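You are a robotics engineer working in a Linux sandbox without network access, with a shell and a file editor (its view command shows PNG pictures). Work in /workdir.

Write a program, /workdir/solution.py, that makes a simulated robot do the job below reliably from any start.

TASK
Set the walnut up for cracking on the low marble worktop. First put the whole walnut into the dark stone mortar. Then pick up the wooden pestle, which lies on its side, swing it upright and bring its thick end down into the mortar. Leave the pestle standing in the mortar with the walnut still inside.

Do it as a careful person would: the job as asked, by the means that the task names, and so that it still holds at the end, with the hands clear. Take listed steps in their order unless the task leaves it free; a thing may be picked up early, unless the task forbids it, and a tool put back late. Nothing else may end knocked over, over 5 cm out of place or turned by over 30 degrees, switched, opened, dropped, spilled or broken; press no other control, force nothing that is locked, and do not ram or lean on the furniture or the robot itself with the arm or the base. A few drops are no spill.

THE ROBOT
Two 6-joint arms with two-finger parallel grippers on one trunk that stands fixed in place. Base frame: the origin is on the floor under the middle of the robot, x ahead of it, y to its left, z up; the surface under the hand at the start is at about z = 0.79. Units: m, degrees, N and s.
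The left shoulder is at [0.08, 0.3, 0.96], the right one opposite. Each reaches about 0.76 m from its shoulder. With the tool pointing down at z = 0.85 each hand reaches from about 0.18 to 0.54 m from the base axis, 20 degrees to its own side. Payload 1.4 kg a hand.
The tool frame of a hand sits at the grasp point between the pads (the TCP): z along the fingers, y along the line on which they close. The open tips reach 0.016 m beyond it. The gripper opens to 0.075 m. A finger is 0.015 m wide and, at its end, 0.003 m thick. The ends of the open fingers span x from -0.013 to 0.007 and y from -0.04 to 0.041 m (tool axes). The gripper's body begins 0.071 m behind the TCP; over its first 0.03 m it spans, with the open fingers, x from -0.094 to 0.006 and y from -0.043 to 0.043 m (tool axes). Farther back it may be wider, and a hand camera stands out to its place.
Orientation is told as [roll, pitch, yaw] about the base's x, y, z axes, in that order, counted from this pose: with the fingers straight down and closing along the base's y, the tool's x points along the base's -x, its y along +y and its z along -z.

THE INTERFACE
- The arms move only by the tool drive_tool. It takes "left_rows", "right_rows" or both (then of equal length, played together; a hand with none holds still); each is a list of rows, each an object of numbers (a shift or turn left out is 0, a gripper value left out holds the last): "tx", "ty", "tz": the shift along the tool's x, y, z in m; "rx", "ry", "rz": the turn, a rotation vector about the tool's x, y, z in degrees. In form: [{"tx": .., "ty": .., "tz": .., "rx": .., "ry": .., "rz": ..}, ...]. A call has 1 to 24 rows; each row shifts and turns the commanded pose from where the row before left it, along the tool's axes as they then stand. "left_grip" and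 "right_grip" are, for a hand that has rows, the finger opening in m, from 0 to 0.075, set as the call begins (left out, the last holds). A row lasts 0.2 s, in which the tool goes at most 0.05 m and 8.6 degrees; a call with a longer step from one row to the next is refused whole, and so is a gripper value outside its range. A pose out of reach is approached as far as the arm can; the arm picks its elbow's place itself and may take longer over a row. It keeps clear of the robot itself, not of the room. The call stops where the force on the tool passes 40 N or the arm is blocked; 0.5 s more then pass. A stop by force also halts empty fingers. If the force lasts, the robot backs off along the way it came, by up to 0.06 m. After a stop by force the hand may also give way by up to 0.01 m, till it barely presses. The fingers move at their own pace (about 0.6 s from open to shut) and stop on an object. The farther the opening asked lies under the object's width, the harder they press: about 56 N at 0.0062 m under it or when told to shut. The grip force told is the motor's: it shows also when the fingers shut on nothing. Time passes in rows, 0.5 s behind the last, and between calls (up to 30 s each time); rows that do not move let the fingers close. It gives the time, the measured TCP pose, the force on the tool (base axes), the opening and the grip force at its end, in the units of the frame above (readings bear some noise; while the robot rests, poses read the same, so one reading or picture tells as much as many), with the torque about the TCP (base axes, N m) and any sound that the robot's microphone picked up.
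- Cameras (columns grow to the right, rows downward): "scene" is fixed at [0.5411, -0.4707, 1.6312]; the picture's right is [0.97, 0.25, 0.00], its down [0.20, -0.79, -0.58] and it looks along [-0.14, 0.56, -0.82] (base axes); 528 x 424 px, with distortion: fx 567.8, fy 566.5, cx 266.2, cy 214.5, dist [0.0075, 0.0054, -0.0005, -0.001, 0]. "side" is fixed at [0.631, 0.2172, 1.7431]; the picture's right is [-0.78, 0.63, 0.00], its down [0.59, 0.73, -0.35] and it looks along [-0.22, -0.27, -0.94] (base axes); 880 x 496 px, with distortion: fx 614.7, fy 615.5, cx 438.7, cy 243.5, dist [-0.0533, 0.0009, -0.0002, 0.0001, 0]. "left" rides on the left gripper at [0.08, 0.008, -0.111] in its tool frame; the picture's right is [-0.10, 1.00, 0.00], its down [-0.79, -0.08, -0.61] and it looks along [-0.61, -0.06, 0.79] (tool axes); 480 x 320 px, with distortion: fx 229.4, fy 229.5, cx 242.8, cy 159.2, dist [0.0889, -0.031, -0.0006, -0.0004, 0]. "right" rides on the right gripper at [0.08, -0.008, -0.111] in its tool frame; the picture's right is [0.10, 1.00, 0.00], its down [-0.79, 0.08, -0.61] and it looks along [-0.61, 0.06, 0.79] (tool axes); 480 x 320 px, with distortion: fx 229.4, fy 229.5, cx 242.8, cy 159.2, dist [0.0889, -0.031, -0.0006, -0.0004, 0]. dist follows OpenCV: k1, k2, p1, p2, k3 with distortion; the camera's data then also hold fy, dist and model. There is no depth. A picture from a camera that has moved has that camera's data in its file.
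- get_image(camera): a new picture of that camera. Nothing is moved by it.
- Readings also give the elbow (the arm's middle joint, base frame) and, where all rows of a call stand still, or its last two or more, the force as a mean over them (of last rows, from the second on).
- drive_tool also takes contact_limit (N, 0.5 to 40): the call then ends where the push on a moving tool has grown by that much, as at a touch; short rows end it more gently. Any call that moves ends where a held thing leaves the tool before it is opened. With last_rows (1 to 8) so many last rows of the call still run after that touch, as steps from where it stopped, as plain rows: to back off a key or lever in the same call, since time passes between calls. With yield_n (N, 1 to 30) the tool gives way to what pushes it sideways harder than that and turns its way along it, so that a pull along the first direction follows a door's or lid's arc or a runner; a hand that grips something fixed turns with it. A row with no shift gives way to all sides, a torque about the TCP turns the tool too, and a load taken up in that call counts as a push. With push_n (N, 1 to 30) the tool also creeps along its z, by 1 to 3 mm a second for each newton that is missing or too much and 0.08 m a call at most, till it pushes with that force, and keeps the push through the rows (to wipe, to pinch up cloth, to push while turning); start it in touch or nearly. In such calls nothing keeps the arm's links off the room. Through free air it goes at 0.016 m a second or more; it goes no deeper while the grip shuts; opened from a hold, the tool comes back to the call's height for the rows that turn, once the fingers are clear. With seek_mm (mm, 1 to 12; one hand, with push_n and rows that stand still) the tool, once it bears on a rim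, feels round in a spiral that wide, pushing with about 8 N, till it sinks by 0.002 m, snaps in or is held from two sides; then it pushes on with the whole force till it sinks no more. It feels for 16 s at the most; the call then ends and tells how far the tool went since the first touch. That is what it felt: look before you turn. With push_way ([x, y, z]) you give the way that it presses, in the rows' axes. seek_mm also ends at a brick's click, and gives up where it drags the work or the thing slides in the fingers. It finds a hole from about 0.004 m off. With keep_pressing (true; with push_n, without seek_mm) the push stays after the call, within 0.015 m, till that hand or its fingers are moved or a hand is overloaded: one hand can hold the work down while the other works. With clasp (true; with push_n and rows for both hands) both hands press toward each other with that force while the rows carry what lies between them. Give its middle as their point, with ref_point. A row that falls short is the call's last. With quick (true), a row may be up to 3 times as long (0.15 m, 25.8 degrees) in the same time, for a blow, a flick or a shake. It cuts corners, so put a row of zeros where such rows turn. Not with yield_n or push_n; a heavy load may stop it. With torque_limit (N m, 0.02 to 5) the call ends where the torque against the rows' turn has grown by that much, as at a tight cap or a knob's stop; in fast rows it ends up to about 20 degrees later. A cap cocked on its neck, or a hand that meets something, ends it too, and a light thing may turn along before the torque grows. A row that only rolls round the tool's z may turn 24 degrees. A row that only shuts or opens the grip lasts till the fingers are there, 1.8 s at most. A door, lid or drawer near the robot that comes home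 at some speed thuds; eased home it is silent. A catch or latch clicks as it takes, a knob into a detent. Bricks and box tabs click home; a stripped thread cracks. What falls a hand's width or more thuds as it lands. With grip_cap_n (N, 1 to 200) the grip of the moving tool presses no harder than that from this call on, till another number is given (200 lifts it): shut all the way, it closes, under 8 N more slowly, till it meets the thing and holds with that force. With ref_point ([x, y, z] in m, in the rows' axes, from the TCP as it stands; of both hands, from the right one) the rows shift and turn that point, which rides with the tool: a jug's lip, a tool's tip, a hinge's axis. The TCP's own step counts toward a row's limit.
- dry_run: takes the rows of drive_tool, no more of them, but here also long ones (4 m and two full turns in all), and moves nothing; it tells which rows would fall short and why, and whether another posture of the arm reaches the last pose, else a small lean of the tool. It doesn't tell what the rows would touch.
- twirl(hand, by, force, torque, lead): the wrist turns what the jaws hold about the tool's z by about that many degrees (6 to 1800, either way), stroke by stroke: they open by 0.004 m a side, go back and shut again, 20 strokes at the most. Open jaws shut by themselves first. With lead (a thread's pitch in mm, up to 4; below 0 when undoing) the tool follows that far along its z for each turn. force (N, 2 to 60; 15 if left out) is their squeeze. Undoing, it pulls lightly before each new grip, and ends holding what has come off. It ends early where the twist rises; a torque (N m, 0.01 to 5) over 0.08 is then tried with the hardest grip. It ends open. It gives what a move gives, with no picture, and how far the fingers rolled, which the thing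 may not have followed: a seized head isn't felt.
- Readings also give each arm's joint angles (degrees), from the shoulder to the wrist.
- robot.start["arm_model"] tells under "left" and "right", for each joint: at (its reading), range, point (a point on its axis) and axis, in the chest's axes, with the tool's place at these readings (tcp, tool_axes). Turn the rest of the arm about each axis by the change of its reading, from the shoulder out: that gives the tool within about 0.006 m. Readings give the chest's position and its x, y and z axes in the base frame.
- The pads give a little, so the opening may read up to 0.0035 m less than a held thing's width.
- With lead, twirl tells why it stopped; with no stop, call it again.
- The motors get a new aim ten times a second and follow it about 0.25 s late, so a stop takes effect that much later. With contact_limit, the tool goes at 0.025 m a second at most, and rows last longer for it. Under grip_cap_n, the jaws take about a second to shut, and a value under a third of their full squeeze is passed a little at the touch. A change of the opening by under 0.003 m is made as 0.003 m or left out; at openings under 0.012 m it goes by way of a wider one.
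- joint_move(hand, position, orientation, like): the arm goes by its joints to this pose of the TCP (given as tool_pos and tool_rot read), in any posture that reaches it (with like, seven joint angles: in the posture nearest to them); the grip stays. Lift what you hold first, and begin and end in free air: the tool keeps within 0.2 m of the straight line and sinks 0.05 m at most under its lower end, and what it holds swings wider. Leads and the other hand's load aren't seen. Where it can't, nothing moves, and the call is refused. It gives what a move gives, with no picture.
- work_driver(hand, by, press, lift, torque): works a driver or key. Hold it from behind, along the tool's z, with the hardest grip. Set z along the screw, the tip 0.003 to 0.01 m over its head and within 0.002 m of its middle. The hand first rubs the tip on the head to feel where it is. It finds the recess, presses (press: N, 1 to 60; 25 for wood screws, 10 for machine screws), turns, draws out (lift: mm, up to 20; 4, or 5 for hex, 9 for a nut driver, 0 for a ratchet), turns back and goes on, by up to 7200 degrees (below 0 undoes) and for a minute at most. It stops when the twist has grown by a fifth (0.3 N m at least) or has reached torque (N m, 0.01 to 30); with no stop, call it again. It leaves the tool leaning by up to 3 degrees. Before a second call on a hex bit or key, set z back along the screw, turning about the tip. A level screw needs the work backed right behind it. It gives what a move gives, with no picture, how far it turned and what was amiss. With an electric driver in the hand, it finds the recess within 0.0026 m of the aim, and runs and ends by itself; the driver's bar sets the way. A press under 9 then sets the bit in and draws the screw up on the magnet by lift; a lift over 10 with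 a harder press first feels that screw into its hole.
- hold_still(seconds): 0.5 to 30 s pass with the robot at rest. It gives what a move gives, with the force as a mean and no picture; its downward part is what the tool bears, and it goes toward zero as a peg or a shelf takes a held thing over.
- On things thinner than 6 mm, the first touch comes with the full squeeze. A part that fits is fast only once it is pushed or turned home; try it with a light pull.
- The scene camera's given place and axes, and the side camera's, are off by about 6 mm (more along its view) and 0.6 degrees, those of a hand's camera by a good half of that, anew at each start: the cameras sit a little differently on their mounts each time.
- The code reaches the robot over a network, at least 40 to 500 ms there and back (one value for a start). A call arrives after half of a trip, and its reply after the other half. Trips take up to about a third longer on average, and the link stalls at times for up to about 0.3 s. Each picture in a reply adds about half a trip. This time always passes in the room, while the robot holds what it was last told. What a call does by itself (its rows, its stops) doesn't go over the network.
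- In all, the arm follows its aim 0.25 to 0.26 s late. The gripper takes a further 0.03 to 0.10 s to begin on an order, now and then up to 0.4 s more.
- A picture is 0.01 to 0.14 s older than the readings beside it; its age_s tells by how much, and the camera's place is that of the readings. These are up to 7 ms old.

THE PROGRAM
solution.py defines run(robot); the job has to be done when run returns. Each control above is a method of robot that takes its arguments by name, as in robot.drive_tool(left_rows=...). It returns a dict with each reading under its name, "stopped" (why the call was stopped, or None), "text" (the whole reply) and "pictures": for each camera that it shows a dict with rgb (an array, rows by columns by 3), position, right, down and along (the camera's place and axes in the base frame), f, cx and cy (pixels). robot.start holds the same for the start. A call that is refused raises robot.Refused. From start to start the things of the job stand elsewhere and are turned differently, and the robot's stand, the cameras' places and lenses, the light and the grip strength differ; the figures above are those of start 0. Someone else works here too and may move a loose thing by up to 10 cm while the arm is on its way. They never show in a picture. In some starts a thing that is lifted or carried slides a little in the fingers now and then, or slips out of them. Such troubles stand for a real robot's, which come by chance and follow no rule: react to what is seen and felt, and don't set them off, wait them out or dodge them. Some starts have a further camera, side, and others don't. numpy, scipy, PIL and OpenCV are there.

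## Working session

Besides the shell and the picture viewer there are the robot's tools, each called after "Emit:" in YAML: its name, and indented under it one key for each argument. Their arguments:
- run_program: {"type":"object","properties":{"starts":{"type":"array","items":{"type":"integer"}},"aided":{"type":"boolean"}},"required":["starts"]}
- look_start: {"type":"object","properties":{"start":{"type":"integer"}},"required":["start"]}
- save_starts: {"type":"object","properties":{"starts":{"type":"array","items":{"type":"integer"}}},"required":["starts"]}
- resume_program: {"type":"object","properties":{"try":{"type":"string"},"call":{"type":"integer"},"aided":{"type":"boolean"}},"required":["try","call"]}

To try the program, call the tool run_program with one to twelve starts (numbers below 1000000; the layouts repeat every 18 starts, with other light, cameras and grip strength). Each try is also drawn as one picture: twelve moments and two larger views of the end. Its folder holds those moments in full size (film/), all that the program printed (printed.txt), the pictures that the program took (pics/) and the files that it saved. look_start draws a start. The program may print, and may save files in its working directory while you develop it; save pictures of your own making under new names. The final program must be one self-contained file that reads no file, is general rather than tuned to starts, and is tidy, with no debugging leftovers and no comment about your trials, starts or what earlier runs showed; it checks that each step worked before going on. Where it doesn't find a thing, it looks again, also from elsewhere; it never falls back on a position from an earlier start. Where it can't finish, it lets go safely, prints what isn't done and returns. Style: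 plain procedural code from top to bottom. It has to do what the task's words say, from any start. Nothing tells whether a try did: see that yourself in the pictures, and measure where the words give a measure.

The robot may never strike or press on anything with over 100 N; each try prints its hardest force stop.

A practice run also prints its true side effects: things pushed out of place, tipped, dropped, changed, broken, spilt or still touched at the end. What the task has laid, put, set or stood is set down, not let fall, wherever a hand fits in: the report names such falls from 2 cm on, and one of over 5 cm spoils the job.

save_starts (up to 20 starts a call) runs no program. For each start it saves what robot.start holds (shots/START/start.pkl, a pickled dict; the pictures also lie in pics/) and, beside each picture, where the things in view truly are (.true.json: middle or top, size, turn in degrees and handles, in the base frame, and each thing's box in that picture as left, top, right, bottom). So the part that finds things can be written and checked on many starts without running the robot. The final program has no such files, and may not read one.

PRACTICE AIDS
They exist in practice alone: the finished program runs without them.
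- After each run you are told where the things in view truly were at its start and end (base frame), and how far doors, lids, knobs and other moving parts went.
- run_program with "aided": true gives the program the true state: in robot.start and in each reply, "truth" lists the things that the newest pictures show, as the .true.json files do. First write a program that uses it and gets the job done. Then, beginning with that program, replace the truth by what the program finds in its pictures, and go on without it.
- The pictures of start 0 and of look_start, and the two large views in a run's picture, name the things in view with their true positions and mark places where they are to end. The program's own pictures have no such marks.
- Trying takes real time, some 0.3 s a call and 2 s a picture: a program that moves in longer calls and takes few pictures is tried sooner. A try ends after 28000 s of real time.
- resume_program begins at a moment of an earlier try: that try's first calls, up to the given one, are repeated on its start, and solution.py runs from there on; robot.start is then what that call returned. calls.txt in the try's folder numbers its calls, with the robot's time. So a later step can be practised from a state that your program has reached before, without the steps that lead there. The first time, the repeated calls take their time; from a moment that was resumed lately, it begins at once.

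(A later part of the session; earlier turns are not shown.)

Emit:
run_program:
  starts: [934687,590186,666171,399671,161419,425336,841497,933208,102260,422531]

```text
start 934687: the program ran to its end; ended at 148 s after 104 calls; force stops 0; side effects: none; picture: runs/044_start934687/film.png
truly, at the start (base frame, m): walnut middle [0.649, -0.169, 0.806], turned 45.0 degrees; stone mortar middle [0.67, -0.04, 0.848], turned -70.0 degrees; pestle middle [0.6, 0.15, 0.807], turned 0.0 degrees; curtain ring middle [0.382, 0.318, 0.7], slid to 0.0 (shut 0.0, open 0.08); curtain ring middle [0.382, -0.252, 0.7], slid to 0.0 (shut 0.0, open 0.478); curtain ring middle [0.382, -0.366, 0.7], slid to 0.0 (shut 0.0, open 0.558); curtain ring middle [0.382, 0.176, 0.7], slid to 0.0 (shut 0.0, open 0.159); curtain ring middle [0.382, -0.455, 0.7], slid to 0.0 (shut 0.0, open 0.638); curtain ring middle [0.382, -0.14, 0.7], slid to 0.0 (shut 0.0, open 0.399); pecorino piece middle [0.67, -0.39, 0.825], turned -96.0 degrees; curtain ring middle [0.382, -0.544, 0.7], slid to 0.0 (shut 0.0, open 0.718); curtain ring middle [0.382, -0.051, 0.7], slid to 0.0 (shut 0.0, open 0.319); curtain ring middle [0.382, 0.055, 0.7], slid to 0.0 (shut 0.0, open 0.239); pecorino piece middle [0.67, -0.45, 0.825], turned -82.0 degrees; wooden board middle [0.7, -0.42, 0.8], turned -90.0 degrees; dry bread crust middle [0.725, -0.39, 0.825], turned -98.0 degrees
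truly, at the end (base frame, m): walnut middle [0.652, -0.038, 0.836], turned 163.0 degrees; stone mortar middle [0.67, -0.04, 0.848], turned -70.0 degrees; pestle middle [0.712, -0.036, 0.915], turned 138.0 degrees; curtain ring middle [0.382, -0.252, 0.7], slid to 0.0 (shut 0.0, open 0.478); curtain ring middle [0.382, -0.14, 0.7], slid to 0.0 (shut 0.0, open 0.399); pecorino piece middle [0.67, -0.39, 0.825], turned -96.0 degrees; pecorino piece middle [0.67, -0.45, 0.825], turned -82.0 degrees; curtain ring middle [0.382, -0.051, 0.7], slid to 0.0 (shut 0.0, open 0.319); wooden board middle [0.7, -0.42, 0.8], turned -90.0 degrees; dry bread crust middle [0.725, -0.39, 0.825], turned -98.0 degrees; dry bread crust middle [0.725, -0.45, 0.825], turned -95.0 degrees
truly, parts that move: curtain ring slides from 0 (shut) to 80 (open) mm: 0 at the start, 0 to 0 on the way, 0 at the end; curtain ring slides from 0 (shut) to 478 (open) mm: 0 at the start, 0 to 0 on the way, 0 at the end; curtain ring slides from 0 (shut) to 558 (open) mm: 0 at the start, 0 to 0 on the way, 0 at the end; curtain ring slides from 0 (shut) to 159 (open) mm: 0 at the start, 0 to 0 on the way, 0 at the end; curtain ring slides from 0 (shut) to 638 (open) mm: 0 at the start, 0 to 0 on the way, 0 at the end; curtain ring slides from 0 (shut) to 399 (open) mm: 0 at the start, 0 to 0 on the way, 0 at the end; curtain ring slides from 0 (shut) to 718 (open) mm: 0 at the start, 0 to 0 on the way, 0 at the end; curtain ring slides from 0 (shut) to 319 (open) mm: 0 at the start, 0 to 0 on the way, 0 at the end
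The walnut is in the mortar and the pestle stands in it.

start 590186: the program ran to its end; ended at 210 s after 113 calls; force stops 0; side effects: none; picture: runs/044_start590186/film.png
truly, at the start (base frame, m): walnut middle [0.612, -0.102, 0.806], turned 3.0 degrees; stone mortar middle [0.441, -0.042, 0.848], turned 165.0 degrees; pestle middle [0.55, 0.15, 0.807], turned 0.0 degrees; curtain ring middle [0.332, -0.252, 0.7], slid to 0.0 (shut 0.0, open 0.478); curtain ring middle [0.332, 0.176, 0.7], slid to 0.0 (shut 0.0, open 0.159); pecorino piece middle [0.62, -0.39, 0.825], turned -96.0 degrees; curtain ring middle [0.332, -0.14, 0.7], slid to 0.0 (shut 0.0, open 0.399); pecorino piece middle [0.62, -0.45, 0.825], turned -82.0 degrees; wooden board middle [0.65, -0.42, 0.8], turned -90.0 degrees; dry bread crust middle [0.675, -0.39, 0.825], turned -98.0 degrees; curtain ring middle [0.332, -0.051, 0.7], slid to 0.0 (shut 0.0, open 0.319); dry bread crust middle [0.675, -0.45, 0.825], turned -95.0 degrees; curtain ring middle [0.332, 0.055, 0.7], slid to 0.0 (shut 0.0, open 0.239)
truly, at the end (base frame, m): walnut middle [0.494, 0.031, 0.836], turned 20.0 degrees; stone mortar middle [0.493, 0.015, 0.848], turned 166.0 degrees; pestle middle [0.499, -0.027, 0.915], turned -178.0 degrees; pecorino piece middle [0.62, -0.39, 0.825], turned -96.0 degrees; pecorino piece middle [0.62, -0.45, 0.825], turned -82.0 degrees; dry bread crust middle [0.675, -0.39, 0.825], turned -98.0 degrees; wooden board middle [0.65, -0.42, 0.8], turned -90.0 degrees; dry bread crust middle [0.675, -0.45, 0.825], turned -95.0 degrees
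truly, parts that move: curtain ring slides from 0 (shut) to 478 (open) mm: 0 at the start, 0 to 0 on the way, 0 at the end; curtain ring slides from 0 (shut) to 159 (open) mm: 0 at the start, 0 to 0 on the way, 0 at the end; curtain ring slides from 0 (shut) to 399 (open) mm: 0 at the start, 0 to 0 on the way, 0 at the end; curtain ring slides from 0 (shut) to 319 (open) mm: 0 at the start, 0 to 0 on the way, 0 at the end; curtain ring slides from 0 (shut) to 239 (open) mm: 0 at the start, 0 to 0 on the way, 0 at the end; curtain ring slides from 0 (shut) to 80 (open) mm: 0 at the start, 0 to 0 on the way, 0 at the end
Trying again: the mortar has been moved.
The walnut is in the mortar and the pestle stands in it.

start 666171: the program ran to its end; ended at 160 s after 102 calls; force stops 0; side effects: none; picture: runs/044_start666171/film.png
truly, at the start (base frame, m): walnut middle [0.486, -0.223, 0.806], turned -131.0 degrees; stone mortar middle [0.463, -0.109, 0.848], turned 11.0 degrees; pestle middle [0.5, 0.1, 0.807], turned 0.0 degrees; curtain ring middle [0.282, -0.302, 0.7], slid to 0.0 (shut 0.0, open 0.478); curtain ring middle [0.282, 0.268, 0.7], slid to 0.0 (shut 0.0, open 0.08); pecorino piece middle [0.57, -0.44, 0.825], turned -96.0 degrees; curtain ring middle [0.282, -0.19, 0.7], slid to 0.0 (shut 0.0, open 0.399); curtain ring middle [0.282, -0.416, 0.7], slid to 0.0 (shut 0.0, open 0.558); pecorino piece middle [0.57, -0.5, 0.825], turned -82.0 degrees; wooden board middle [0.6, -0.47, 0.8], turned -90.0 degrees; curtain ring middle [0.282, 0.126, 0.7], slid to 0.0 (shut 0.0, open 0.159); curtain ring middle [0.282, -0.101, 0.7], slid to 0.0 (shut 0.0, open 0.319); dry bread crust middle [0.625, -0.5, 0.825], turned -95.0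 degrees; curtain ring middle [0.282, 0.635, 0.87], slid to 0.0 (shut 0.0, open 0.08)
truly, at the end (base frame, m): walnut middle [0.475, -0.095, 0.835], turned 147.0 degrees; stone mortar middle [0.463, -0.109, 0.848], turned 11.0 degrees; pestle middle [0.436, -0.142, 0.914], turned 145.0 degrees; pecorino piece middle [0.57, -0.44, 0.825], turned -96.0 degrees; curtain ring middle [0.282, -0.302, 0.7], slid to 0.0 (shut 0.0, open 0.478); curtain ring middle [0.282, 0.268, 0.7], slid to 0.0 (shut 0.0, open 0.08); pecorino piece middle [0.57, -0.5, 0.825], turned -82.0 degrees; dry bread crust middle [0.625, -0.44, 0.825], turned -98.0 degrees; curtain ring middle [0.282, -0.19, 0.7], slid to 0.0 (shut 0.0, open 0.399); curtain ring middle [0.282, -0.416, 0.7], slid to 0.0 (shut 0.0, open 0.558); wooden board middle [0.6, -0.47, 0.8], turned -90.0 degrees; dry bread crust middle [0.625, -0.5, 0.825], turned -95.0 degrees; curtain ring middle [0.282, 0.126, 0.7], slid to 0.0 (shut 0.0, open 0.159); curtain ring middle [0.282, -0.101, 0.7], slid to 0.0 (shut 0.0, open 0.319); curtain ring middle [0.282, -0.505, 0.7], slid to 0.0 (shut 0.0, open 0.638)
truly, parts that move: curtain ring slides from 0 (shut) to 478 (open) mm: 0 at the start, 0 to 0 on the way, 0 at the end; curtain ring slides from 0 (shut) to 80 (open) mm: 0 at the start, 0 to 0 on the way, 0 at the end; curtain ring slides from 0 (shut) to 399 (open) mm: 0 at the start, 0 to 0 on the way, 0 at the end; curtain ring slides from 0 (shut) to 558 (open) mm: 0 at the start, 0 to 0 on the way, 0 at the end; curtain ring slides from 0 (shut) to 159 (open) mm: 0 at the start, 0 to 0 on the way, 0 at the end; curtain ring slides from 0 (shut) to 319 (open) mm: 0 at the start, 0 to 0 on the way, 0 at the end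; curtain ring slides from 0 (shut) to 718 (open) mm: 0 at the start, 0 to 0 on the way, 0 at the end; curtain ring slides from 0 (shut) to 638 (open) mm: 0 at the start, 0 to 0 on the way, 0 at the end
The walnut is in the mortar and the pestle stands in it.

start 399671: the program ran to its end; ended at 157 s after 103 calls; force stops 0; side effects: none; picture: runs/044_start399671/film.png
truly, at the start (base frame, m): walnut middle [0.595, -0.103, 0.806], turned 146.0 degrees; stone mortar middle [0.471, -0.015, 0.848], turned -74.0 degrees; pestle middle [0.55, 0.2, 0.807], turned 0.0 degrees; pecorino piece middle [0.62, -0.34, 0.825], turned -96.0 degrees; pecorino piece middle [0.62, -0.4, 0.825], turned -82.0 degrees; wooden board middle [0.65, -0.37, 0.8], turned -90.0 degrees; curtain ring middle [0.332, 0.105, 0.7], slid to 0.0 (shut 0.0, open 0.239); dry bread crust middle [0.675, -0.34, 0.825], turned -98.0 degrees; dry bread crust middle [0.675, -0.4, 0.825], turned -95.0 degrees; bowl middle [0.665, -0.65, 0.821], turned 103.0 degrees
truly, at the end (base frame, m): walnut middle [0.471, -0.033, 0.835], turned 153.0 degrees; stone mortar middle [0.472, -0.015, 0.848], turned -75.0 degrees; pestle middle [0.485, 0.026, 0.915], turned 157.0 degrees; pecorino piece middle [0.62, -0.34, 0.825], turned -96.0 degrees; pecorino piece middle [0.62, -0.4, 0.825], turned -82.0 degrees; wooden board middle [0.65, -0.37, 0.8], turned -90.0 degrees; dry bread crust middle [0.675, -0.34, 0.825], turned -98.0 degrees; dry bread crust middle [0.675, -0.4, 0.825], turned -95.0 degrees
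truly, parts that move: curtain ring slides from 0 (shut) to 239 (open) mm: 0 at the start, 0 to 0 on the way, 0 at the end; curtain ring slides from 0 (shut) to 399 (open) mm: 0 at the start, 0 to 0 on the way, 0 at the end; curtain ring slides from 0 (shut) to 319 (open) mm: 0 at the start, 0 to 0 on the way, 0 at the end; curtain ring slides from 0 (shut) to 80 (open) mm: 0 at the start, 0 to 0 on the way, 0 at the end; curtain ring slides from 0 (shut) to 159 (open) mm: 0 at the start, 0 to 0 on the way, 0 at the end
The walnut is in the mortar and the pestle stands in it.

start 161419: the program ran to its end; ended at 136 s after 100 calls; force stops 0; side effects: none; picture: runs/044_start161419/film.png
truly, at the start (base frame, m): walnut middle [0.402, -0.163, 0.806], turned -34.0 degrees; stone mortar middle [0.616, -0.156, 0.848], turned 157.0 degrees; pestle middle [0.55, 0.15, 0.807], turned 0.0 degrees; curtain ring middle [0.332, -0.252, 0.7], slid to 0.0 (shut 0.0, open 0.478); curtain ring middle [0.332, 0.176, 0.7], slid to 0.0 (shut 0.0, open 0.159); pecorino piece middle [0.62, -0.39, 0.825], turned -96.0 degrees; curtain ring middle [0.332, -0.14, 0.7], slid to 0.0 (shut 0.0, open 0.399); wooden board middle [0.65, -0.42, 0.8], turned -90.0 degrees; dry bread crust middle [0.675, -0.39, 0.825], turned -98.0 degrees; curtain ring middle [0.332, 0.055, 0.7], slid to 0.0 (shut 0.0, open 0.239); curtain ring middle [0.332, -0.051, 0.7], slid to 0.0 (shut 0.0, open 0.319); dry bread crust middle [0.675, -0.45, 0.825], turned -95.0 degrees
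truly, at the end (base frame, m): walnut middle [0.604, -0.17, 0.836], turned -114.0 degrees; stone mortar middle [0.616, -0.156, 0.848], turned 157.0 degrees; pestle middle [0.648, -0.13, 0.915], turned 129.0 degrees; pecorino piece middle [0.62, -0.39, 0.825], turned -96.0 degrees; pecorino piece middle [0.62, -0.45, 0.825], turned -82.0 degrees; dry bread crust middle [0.675, -0.39, 0.825], turned -98.0 degrees; wooden board middle [0.65, -0.42, 0.8], turned -90.0 degrees; dry bread crust middle [0.675, -0.45, 0.825], turned -95.0 degrees
truly, parts that move: curtain ring slides from 0 (shut) to 478 (open) mm: 0 at the start, 0 to 0 on the way, 0 at the end; curtain ring slides from 0 (shut) to 159 (open) mm: 0 at the start, 0 to 0 on the way, 0 at the end; curtain ring slides from 0 (shut) to 399 (open) mm: 0 at the start, 0 to 0 on the way, 0 at the end; curtain ring slides from 0 (shut) to 239 (open) mm: 0 at the start, 0 to 0 on the way, 0 at the end; curtain ring slides from 0 (shut) to 319 (open) mm: 0 at the start, 0 to 0 on the way, 0 at the end; curtain ring slides from 0 (shut) to 80 (open) mm: 0 at the start, 0 to 0 on the way, 0 at the end; oven door turns from 0 (shut) to 88 (open) degrees: -0 at the start, -0 to -0 on the way, -0 at the end
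The walnut is in the mortar and the pestle stands in it.

start 425336: the program ran to its end; ended at 144 s after 103 calls; force stops 0; side effects: none; picture: runs/044_start425336/film.png
truly, at the start (base frame, m): walnut middle [0.464, -0.089, 0.806], turned -96.0 degrees; stone mortar middle [0.691, -0.006, 0.848], turned -163.0 degrees; pestle middle [0.6, 0.15, 0.807], turned 0.0 degrees; curtain ring middle [0.382, 0.318, 0.7], slid to 0.0 (shut 0.0, open 0.08); curtain ring middle [0.382, -0.252, 0.7], slid to 0.0 (shut 0.0, open 0.478); curtain ring middle [0.382, -0.366, 0.7], slid to 0.0 (shut 0.0, open 0.558); curtain ring middle [0.382, 0.176, 0.7], slid to 0.0 (shut 0.0, open 0.159); curtain ring middle [0.382, -0.455, 0.7], slid to 0.0 (shut 0.0, open 0.638); curtain ring middle [0.382, -0.14, 0.7], slid to 0.0 (shut 0.0, open 0.399); pecorino piece middle [0.67, -0.39, 0.825], turned -96.0 degrees; curtain ring middle [0.382, -0.544, 0.7], slid to 0.0 (shut 0.0, open 0.718); curtain ring middle [0.382, 0.055, 0.7], slid to 0.0 (shut 0.0, open 0.239); curtain ring middle [0.382, -0.051, 0.7], slid to 0.0 (shut 0.0, open 0.319); pecorino piece middle [0.67, -0.45, 0.825], turned -82.0 degrees; wooden board middle [0.7, -0.42, 0.8], turned -90.0 degrees; dry bread crust middle [0.725, -0.39, 0.825], turned -98.0 degrees
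truly, at the end (base frame, m): walnut middle [0.696, 0.011, 0.835], turned -117.0 degrees; stone mortar middle [0.691, -0.006, 0.848], turned -163.0 degrees; pestle middle [0.682, -0.046, 0.915], turned 145.0 degrees; curtain ring middle [0.382, -0.14, 0.7], slid to 0.0 (shut 0.0, open 0.399); pecorino piece middle [0.67, -0.39, 0.825], turned -96.0 degrees; pecorino piece middle [0.67, -0.45, 0.825], turned -82.0 degrees; curtain ring middle [0.382, -0.051, 0.7], slid to 0.0 (shut 0.0, open 0.319); wooden board middle [0.7, -0.42, 0.8], turned -90.0 degrees; dry bread crust middle [0.725, -0.39, 0.825], turned -98.0 degrees; dry bread crust middle [0.725, -0.45, 0.825], turned -95.0 degrees
truly, parts that move: curtain ring slides from 0 (shut) to 80 (open) mm: 0 at the start, 0 to 0 on the way, 0 at the end; curtain ring slides from 0 (shut) to 478 (open) mm: 0 at the start, 0 to 0 on the way, 0 at the end; curtain ring slides from 0 (shut) to 558 (open) mm: 0 at the start, 0 to 0 on the way, 0 at the end; curtain ring slides from 0 (shut) to 159 (open) mm: 0 at the start, 0 to 0 on the way, 0 at the end; curtain ring slides from 0 (shut) to 638 (open) mm: 0 at the start, 0 to 0 on the way, 0 at the end; curtain ring slides from 0 (shut) to 399 (open) mm: 0 at the start, 0 to 0 on the way, 0 at the end; curtain ring slides from 0 (shut) to 718 (open) mm: 0 at the start, 0 to 0 on the way, 0 at the end; curtain ring slides from 0 (shut) to 239 (open) mm: 0 at the start, 0 to 0 on the way, 0 at the end
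The walnut is in the mortar and the pestle stands in it.

start 841497: the program ran to its end; ended at 159 s after 102 calls; force stops 0; side effects: none; picture: runs/044_start841497/film.png
truly, at the start (base frame, m): walnut middle [0.512, -0.122, 0.806], turned -107.0 degrees; stone mortar middle [0.615, 0.023, 0.848], turned 78.0 degrees; pestle middle [0.55, 0.2, 0.807], turned 0.0 degrees; curtain ring middle [0.332, -0.202, 0.7], slid to 0.0 (shut 0.0, open 0.478); pecorino piece middle [0.62, -0.34, 0.825], turned -96.0 degrees; pecorino piece middle [0.62, -0.4, 0.825], turned -82.0 degrees; wooden board middle [0.65, -0.37, 0.8], turned -90.0 degrees; curtain ring middle [0.332, 0.105, 0.7], slid to 0.0 (shut 0.0, open 0.239); dry bread crust middle [0.675, -0.34, 0.825], turned -98.0 degrees; curtain ring middle [0.332, -0.09, 0.7], slid to 0.0 (shut 0.0, open 0.399); dry bread crust middle [0.675, -0.4, 0.825], turned -95.0 degrees; bowl middle [0.665, -0.65, 0.821], turned 103.0 degrees
truly, at the end (base frame, m): walnut middle [0.622, 0.04, 0.835], turned -101.0 degrees; stone mortar middle [0.615, 0.023, 0.848], turned 78.0 degrees; pestle middle [0.604, -0.018, 0.915], turned 149.0 degrees; pecorino piece middle [0.62, -0.34, 0.825], turned -96.0 degrees; pecorino piece middle [0.62, -0.4, 0.825], turned -82.0 degrees; wooden board middle [0.65, -0.37, 0.8], turned -90.0 degrees; dry bread crust middle [0.675, -0.34, 0.825], turned -98.0 degrees; dry bread crust middle [0.675, -0.4, 0.825], turned -95.0 degrees; bowl middle [0.665, -0.65, 0.821], turned 103.0 degrees
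truly, parts that move: curtain ring slides from 0 (shut) to 478 (open) mm: 0 at the start, 0 to 0 on the way, 0 at the end; curtain ring slides from 0 (shut) to 239 (open) mm: 0 at the start, 0 to 0 on the way, 0 at the end; curtain ring slides from 0 (shut) to 399 (open) mm: 0 at the start, 0 to 0 on the way, 0 at the end; oven door turns from 0 (shut) to 88 (open) degrees: -0 at the start, -0 to -0 on the way, -0 at the end
The walnut is in the mortar and the pestle stands in it.

start 933208: the program ran to its end; ended at 109 s after 75 calls; force stops 0; side effects: none; picture: runs/044_start933208/film.png
truly, at the start (base frame, m): walnut middle [0.38, -0.23, 0.806], turned 82.0 degrees; stone mortar middle [0.548, -0.171, 0.848], turned -67.0 degrees; pestle middle [0.5, 0.15, 0.807], turned 0.0 degrees; pecorino piece middle [0.57, -0.39, 0.825], turned -96.0 degrees; pecorino piece middle [0.57, -0.45, 0.825], turned -82.0 degrees; wooden board middle [0.6, -0.42, 0.8], turned -90.0 degrees; dry bread crust middle [0.625, -0.39, 0.825], turned -98.0 degrees; dry bread crust middle [0.625, -0.45, 0.825], turned -95.0 degrees
truly, at the end (base frame, m): walnut middle [0.529, -0.174, 0.836], turned 92.0 degrees; stone mortar middle [0.548, -0.171, 0.848], turned -67.0 degrees; pestle middle [0.591, -0.169, 0.914], turned 90.0 degrees; pecorino piece middle [0.57, -0.39, 0.825], turned -96.0 degrees; pecorino piece middle [0.57, -0.45, 0.825], turned -82.0 degrees; dry bread crust middle [0.625, -0.39, 0.825], turned -98.0 degrees; wooden board middle [0.6, -0.42, 0.8], turned -90.0 degrees; dry bread crust middle [0.625, -0.45, 0.825], turned -95.0 degrees
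truly, parts that move: curtain ring slides from 0 (shut) to 399 (open) mm: 0 at the start, 0 to 0 on the way, 0 at the end; curtain ring slides from 0 (shut) to 319 (open) mm: 0 at the start, 0 to 0 on the way, 0 at the end; curtain ring slides from 0 (shut) to 239 (open) mm: 0 at the start, 0 to 0 on the way, 0 at the end; oven door turns from 0 (shut) to 88 (open) degrees: -0 at the start, -0 to -0 on the way, -0 at the end
The walnut is in the mortar and the pestle stands in it.

start 102260: the program ran to its end; ended at 204 s after 104 calls; force stops 0; side effects: none; picture: runs/044_start102260/film.png
truly, at the start (base frame, m): walnut middle [0.612, -0.102, 0.806], turned 3.0 degrees; stone mortar middle [0.441, -0.042, 0.848], turned 165.0 degrees; pestle middle [0.55, 0.15, 0.807], turned 0.0 degrees; curtain ring middle [0.332, -0.252, 0.7], slid to 0.0 (shut 0.0, open 0.478); curtain ring middle [0.332, -0.366, 0.7], slid to 0.0 (shut 0.0, open 0.558); curtain ring middle [0.332, 0.176, 0.7], slid to 0.0 (shut 0.0, open 0.159); curtain ring middle [0.332, -0.14, 0.7], slid to 0.0 (shut 0.0, open 0.399); pecorino piece middle [0.62, -0.45, 0.825], turned -82.0 degrees; wooden board middle [0.65, -0.42, 0.8], turned -90.0 degrees; dry bread crust middle [0.675, -0.39, 0.825], turned -98.0 degrees; curtain ring middle [0.332, 0.055, 0.7], slid to 0.0 (shut 0.0, open 0.239); curtain ring middle [0.332, -0.051, 0.7], slid to 0.0 (shut 0.0, open 0.319); dry bread crust middle [0.675, -0.45, 0.825], turned -95.0 degrees; curtain ring middle [0.332, 0.685, 0.87], slid to 0.0 (shut 0.0, open 0.08); curtain ring middle [0.332, -0.699, 0.7], slid to 0.0 (shut 0.0, open 0.797)
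truly, at the end (base frame, m): walnut middle [0.435, -0.022, 0.837], turned 2.0 degrees; stone mortar middle [0.442, -0.042, 0.848], turned 167.0 degrees; pestle middle [0.462, -0.077, 0.913], turned 163.0 degrees; curtain ring middle [0.332, -0.366, 0.7], slid to 0.0 (shut 0.0, open 0.558); pecorino piece middle [0.62, -0.39, 0.825], turned -96.0 degrees; pecorino piece middle [0.62, -0.45, 0.825], turned -82.0 degrees; curtain ring middle [0.332, -0.455, 0.7], slid to 0.0 (shut 0.0, open 0.638); wooden board middle [0.65, -0.42, 0.8], turned -90.0 degrees; dry bread crust middle [0.675, -0.39, 0.825], turned -98.0 degrees; dry bread crust middle [0.675, -0.45, 0.825], turned -95.0 degrees; curtain ring middle [0.332, 0.685, 0.87], slid to 0.0 (shut 0.0, open 0.08)
truly, parts that move: curtain ring slides from 0 (shut) to 478 (open) mm: 0 at the start, 0 to 0 on the way, 0 at the end; curtain ring slides from 0 (shut) to 558 (open) mm: 0 at the start, 0 to 0 on the way, 0 at the end; curtain ring slides from 0 (shut) to 159 (open) mm: 0 at the start, 0 to 0 on the way, 0 at the end; curtain ring slides from 0 (shut) to 399 (open) mm: 0 at the start, 0 to 0 on the way, 0 at the end; curtain ring slides from 0 (shut) to 239 (open) mm: 0 at the start, 0 to 0 on the way, 0 at the end; curtain ring slides from 0 (shut) to 319 (open) mm: 0 at the start, 0 to 0 on the way, 0 at the end; curtain ring slides from 0 (shut) to 80 (open) mm: 0 at the start, 0 to 0 on the way, 0 at the end; curtain ring slides from 0 (shut) to 797 (open) mm: 0 at the start, 0 to 0 on the way, 0 at the end
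The walnut is in the mortar and the pestle stands in it.

start 422531: the program ran to its end; ended at 150 s after 101 calls; force stops 0; side effects: none; picture: runs/044_start422531/film.png
truly, at the start (base frame, m): walnut middle [0.595, -0.103, 0.806], turned 146.0 degrees; stone mortar middle [0.471, -0.015, 0.848], turned -74.0 degrees; pestle middle [0.55, 0.2, 0.807], turned 0.0 degrees; pecorino piece middle [0.62, -0.34, 0.825], turned -96.0 degrees; pecorino piece middle [0.62, -0.4, 0.825], turned -82.0 degrees; wooden board middle [0.65, -0.37, 0.8], turned -90.0 degrees; curtain ring middle [0.332, 0.105, 0.7], slid to 0.0 (shut 0.0, open 0.239); dry bread crust middle [0.675, -0.34, 0.825], turned -98.0 degrees; dry bread crust middle [0.675, -0.4, 0.825], turned -95.0 degrees; bowl middle [0.665, -0.65, 0.821], turned 103.0 degrees
truly, at the end (base frame, m): walnut middle [0.489, -0.01, 0.835], turned 134.0 degrees; stone mortar middle [0.471, -0.015, 0.848], turned -74.0 degrees; pestle middle [0.436, -0.039, 0.915], turned 85.0 degrees; pecorino piece middle [0.62, -0.34, 0.825], turned -96.0 degrees; pecorino piece middle [0.62, -0.4, 0.825], turned -82.0 degrees; wooden board middle [0.65, -0.37, 0.8], turned -90.0 degrees; dry bread crust middle [0.675, -0.34, 0.825], turned -98.0 degrees; dry bread crust middle [0.675, -0.4, 0.825], turned -95.0 degrees
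truly, parts that move: curtain ring slides from 0 (shut) to 239 (open) mm: 0 at the start, 0 to 0 on the way, 0 at the end; curtain ring slides from 0 (shut) to 319 (open) mm: 0 at the start, 0 to 0 on the way, 0 at the end; curtain ring slides from 0 (shut) to 399 (open) mm: 0 at the start, 0 to 0 on the way, 0 at the end; curtain ring slides from 0 (shut) to 159 (open) mm: 0 at the start, 0 to 0 on the way, 0 at the end; curtain ring slides from 0 (shut) to 80 (open) mm: 0 at the start, 0 to 0 on the way, 0 at the end
The walnut is in the mortar and the pestle stands in it.
```

```bash
cd /workdir && md5sum solution.py dev/final_v10.py && wc -l solution.py && ls runs | tail -25 && ls runs/044_start590186
```

```text
dc952040671fa2bd2324faac2010b77b  solution.py
dc952040671fa2bd2324faac2010b77b  dev/final_v10.py
1557 solution.py
040_start14
040_start3
040_start6
041_start6
042_start6
043_start235354
043_start356694
043_start490577
043_start56658
043_start676465
043_start755344
043_start89085
043_start926828
043_start954558
043_start987437
044_start102260
044_start161419
044_start399671
044_start422531
044_start425336
044_start590186
044_start666171
044_start841497
044_start933208
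044_start934687
calls.txt
film
film.png
pics
printed.txt
solution.py
```

```bash
cd /workdir && grep -nE "open\(|truth|pickle|imwrite|\.save|start0|trial|debug" solution.py; for d in runs/043_* runs/044_*; do echo "== $d"; cat $d/printed.txt | tail -4; done
```

```text
== runs/043_start235354
The walnut is in the mortar and the pestle stands in it.
== runs/043_start356694
The walnut is in the mortar and the pestle stands in it.
== runs/043_start490577
The walnut is in the mortar and the pestle stands in it.
== runs/043_start56658
The walnut is in the mortar and the pestle stands in it.
== runs/043_start676465
The walnut is in the mortar and the pestle stands in it.
== runs/043_start755344
The walnut is in the mortar and the pestle stands in it.
== runs/043_start89085
The walnut is in the mortar and the pestle stands in it.
== runs/043_start926828
The walnut is in the mortar and the pestle stands in it.
== runs/043_start954558
The walnut is in the mortar and the pestle stands in it.
== runs/043_start987437
The walnut is in the mortar and the pestle stands in it.
== runs/044_start102260
The walnut is in the mortar and the pestle stands in it.
== runs/044_start161419
The walnut is in the mortar and the pestle stands in it.
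== runs/044_start399671
The walnut is in the mortar and the pestle stands in it.
== runs/044_start422531
The walnut is in the mortar and the pestle stands in it.
== runs/044_start425336
The walnut is in the mortar and the pestle stands in it.
== runs/044_start590186
Trying again: the mortar has been moved.
The walnut is in the mortar and the pestle stands in it.
== runs/044_start666171
The walnut is in the mortar and the pestle stands in it.
== runs/044_start841497
The walnut is in the mortar and the pestle stands in it.
== runs/044_start933208
The walnut is in the mortar and the pestle stands in it.
== runs/044_start934687
The walnut is in the mortar and the pestle stands in it.
```

View /workdir/runs/044_start590186/film.png

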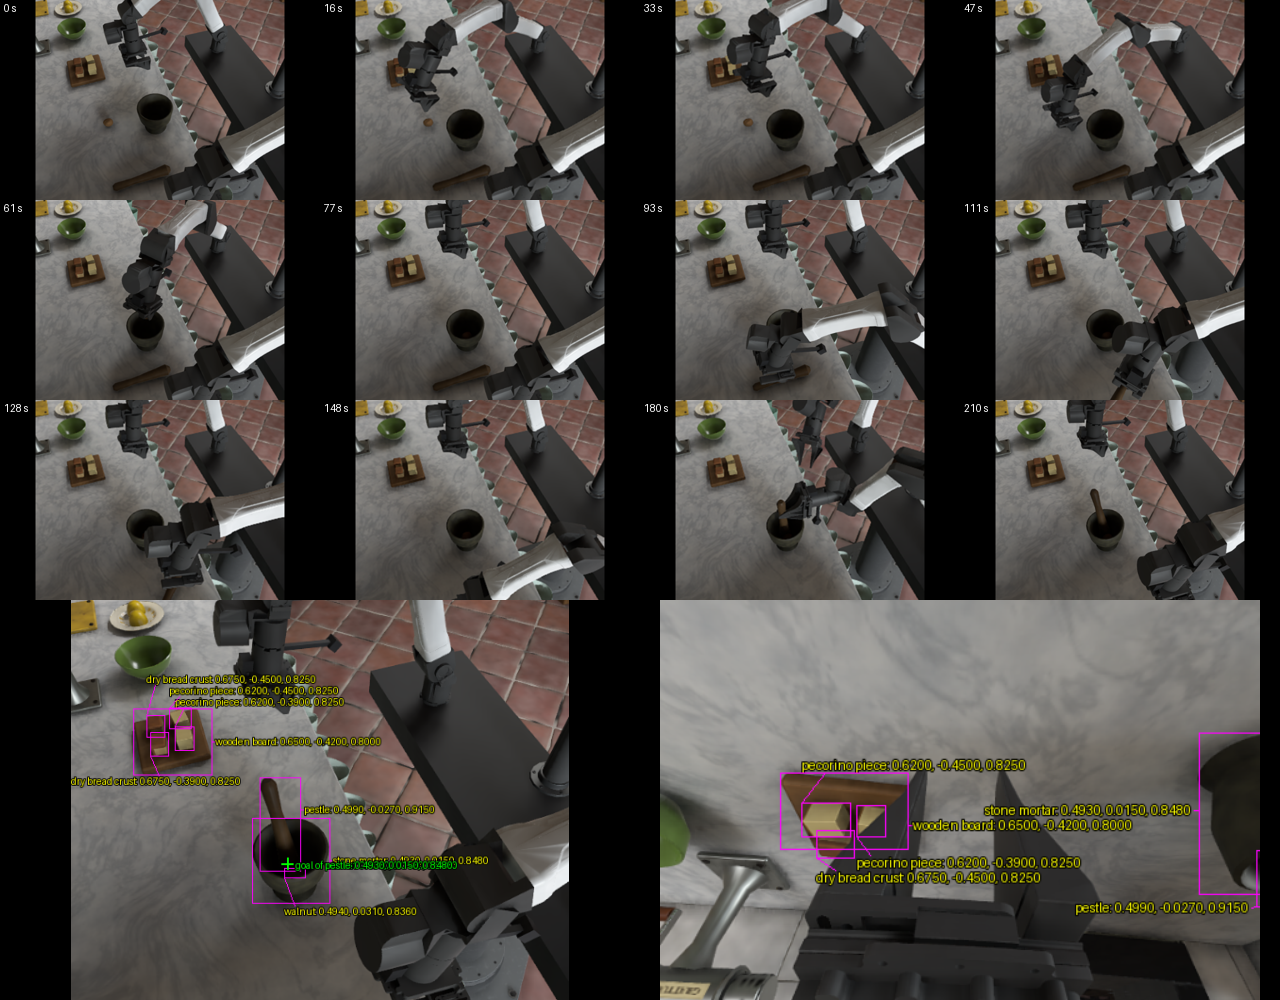

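```bash
cd /workdir && md5sum runs/043_*/solution.py runs/044_*/solution.py | awk '{print $1}' | sort | uniq -c; grep -c "Trying again" runs/043_*/printed.txt runs/044_*/printed.txt
```

```text
     20 dc952040671fa2bd2324faac2010b77b
runs/043_start235354/printed.txt:0
runs/043_start356694/printed.txt:0
runs/043_start490577/printed.txt:0
runs/043_start56658/printed.txt:0
runs/043_start676465/printed.txt:0
runs/043_start755344/printed.txt:0
runs/043_start89085/printed.txt:0
runs/043_start926828/printed.txt:0
runs/043_start954558/printed.txt:0
runs/043_start987437/printed.txt:0
runs/044_start102260/printed.txt:0
runs/044_start161419/printed.txt:0
runs/044_start399671/printed.txt:0
runs/044_start422531/printed.txt:0
runs/044_start425336/printed.txt:0
runs/044_start590186/printed.txt:1
runs/044_start666171/printed.txt:0
runs/044_start841497/printed.txt:0
runs/044_start933208/printed.txt:0
runs/044_start934687/printed.txt:0
```

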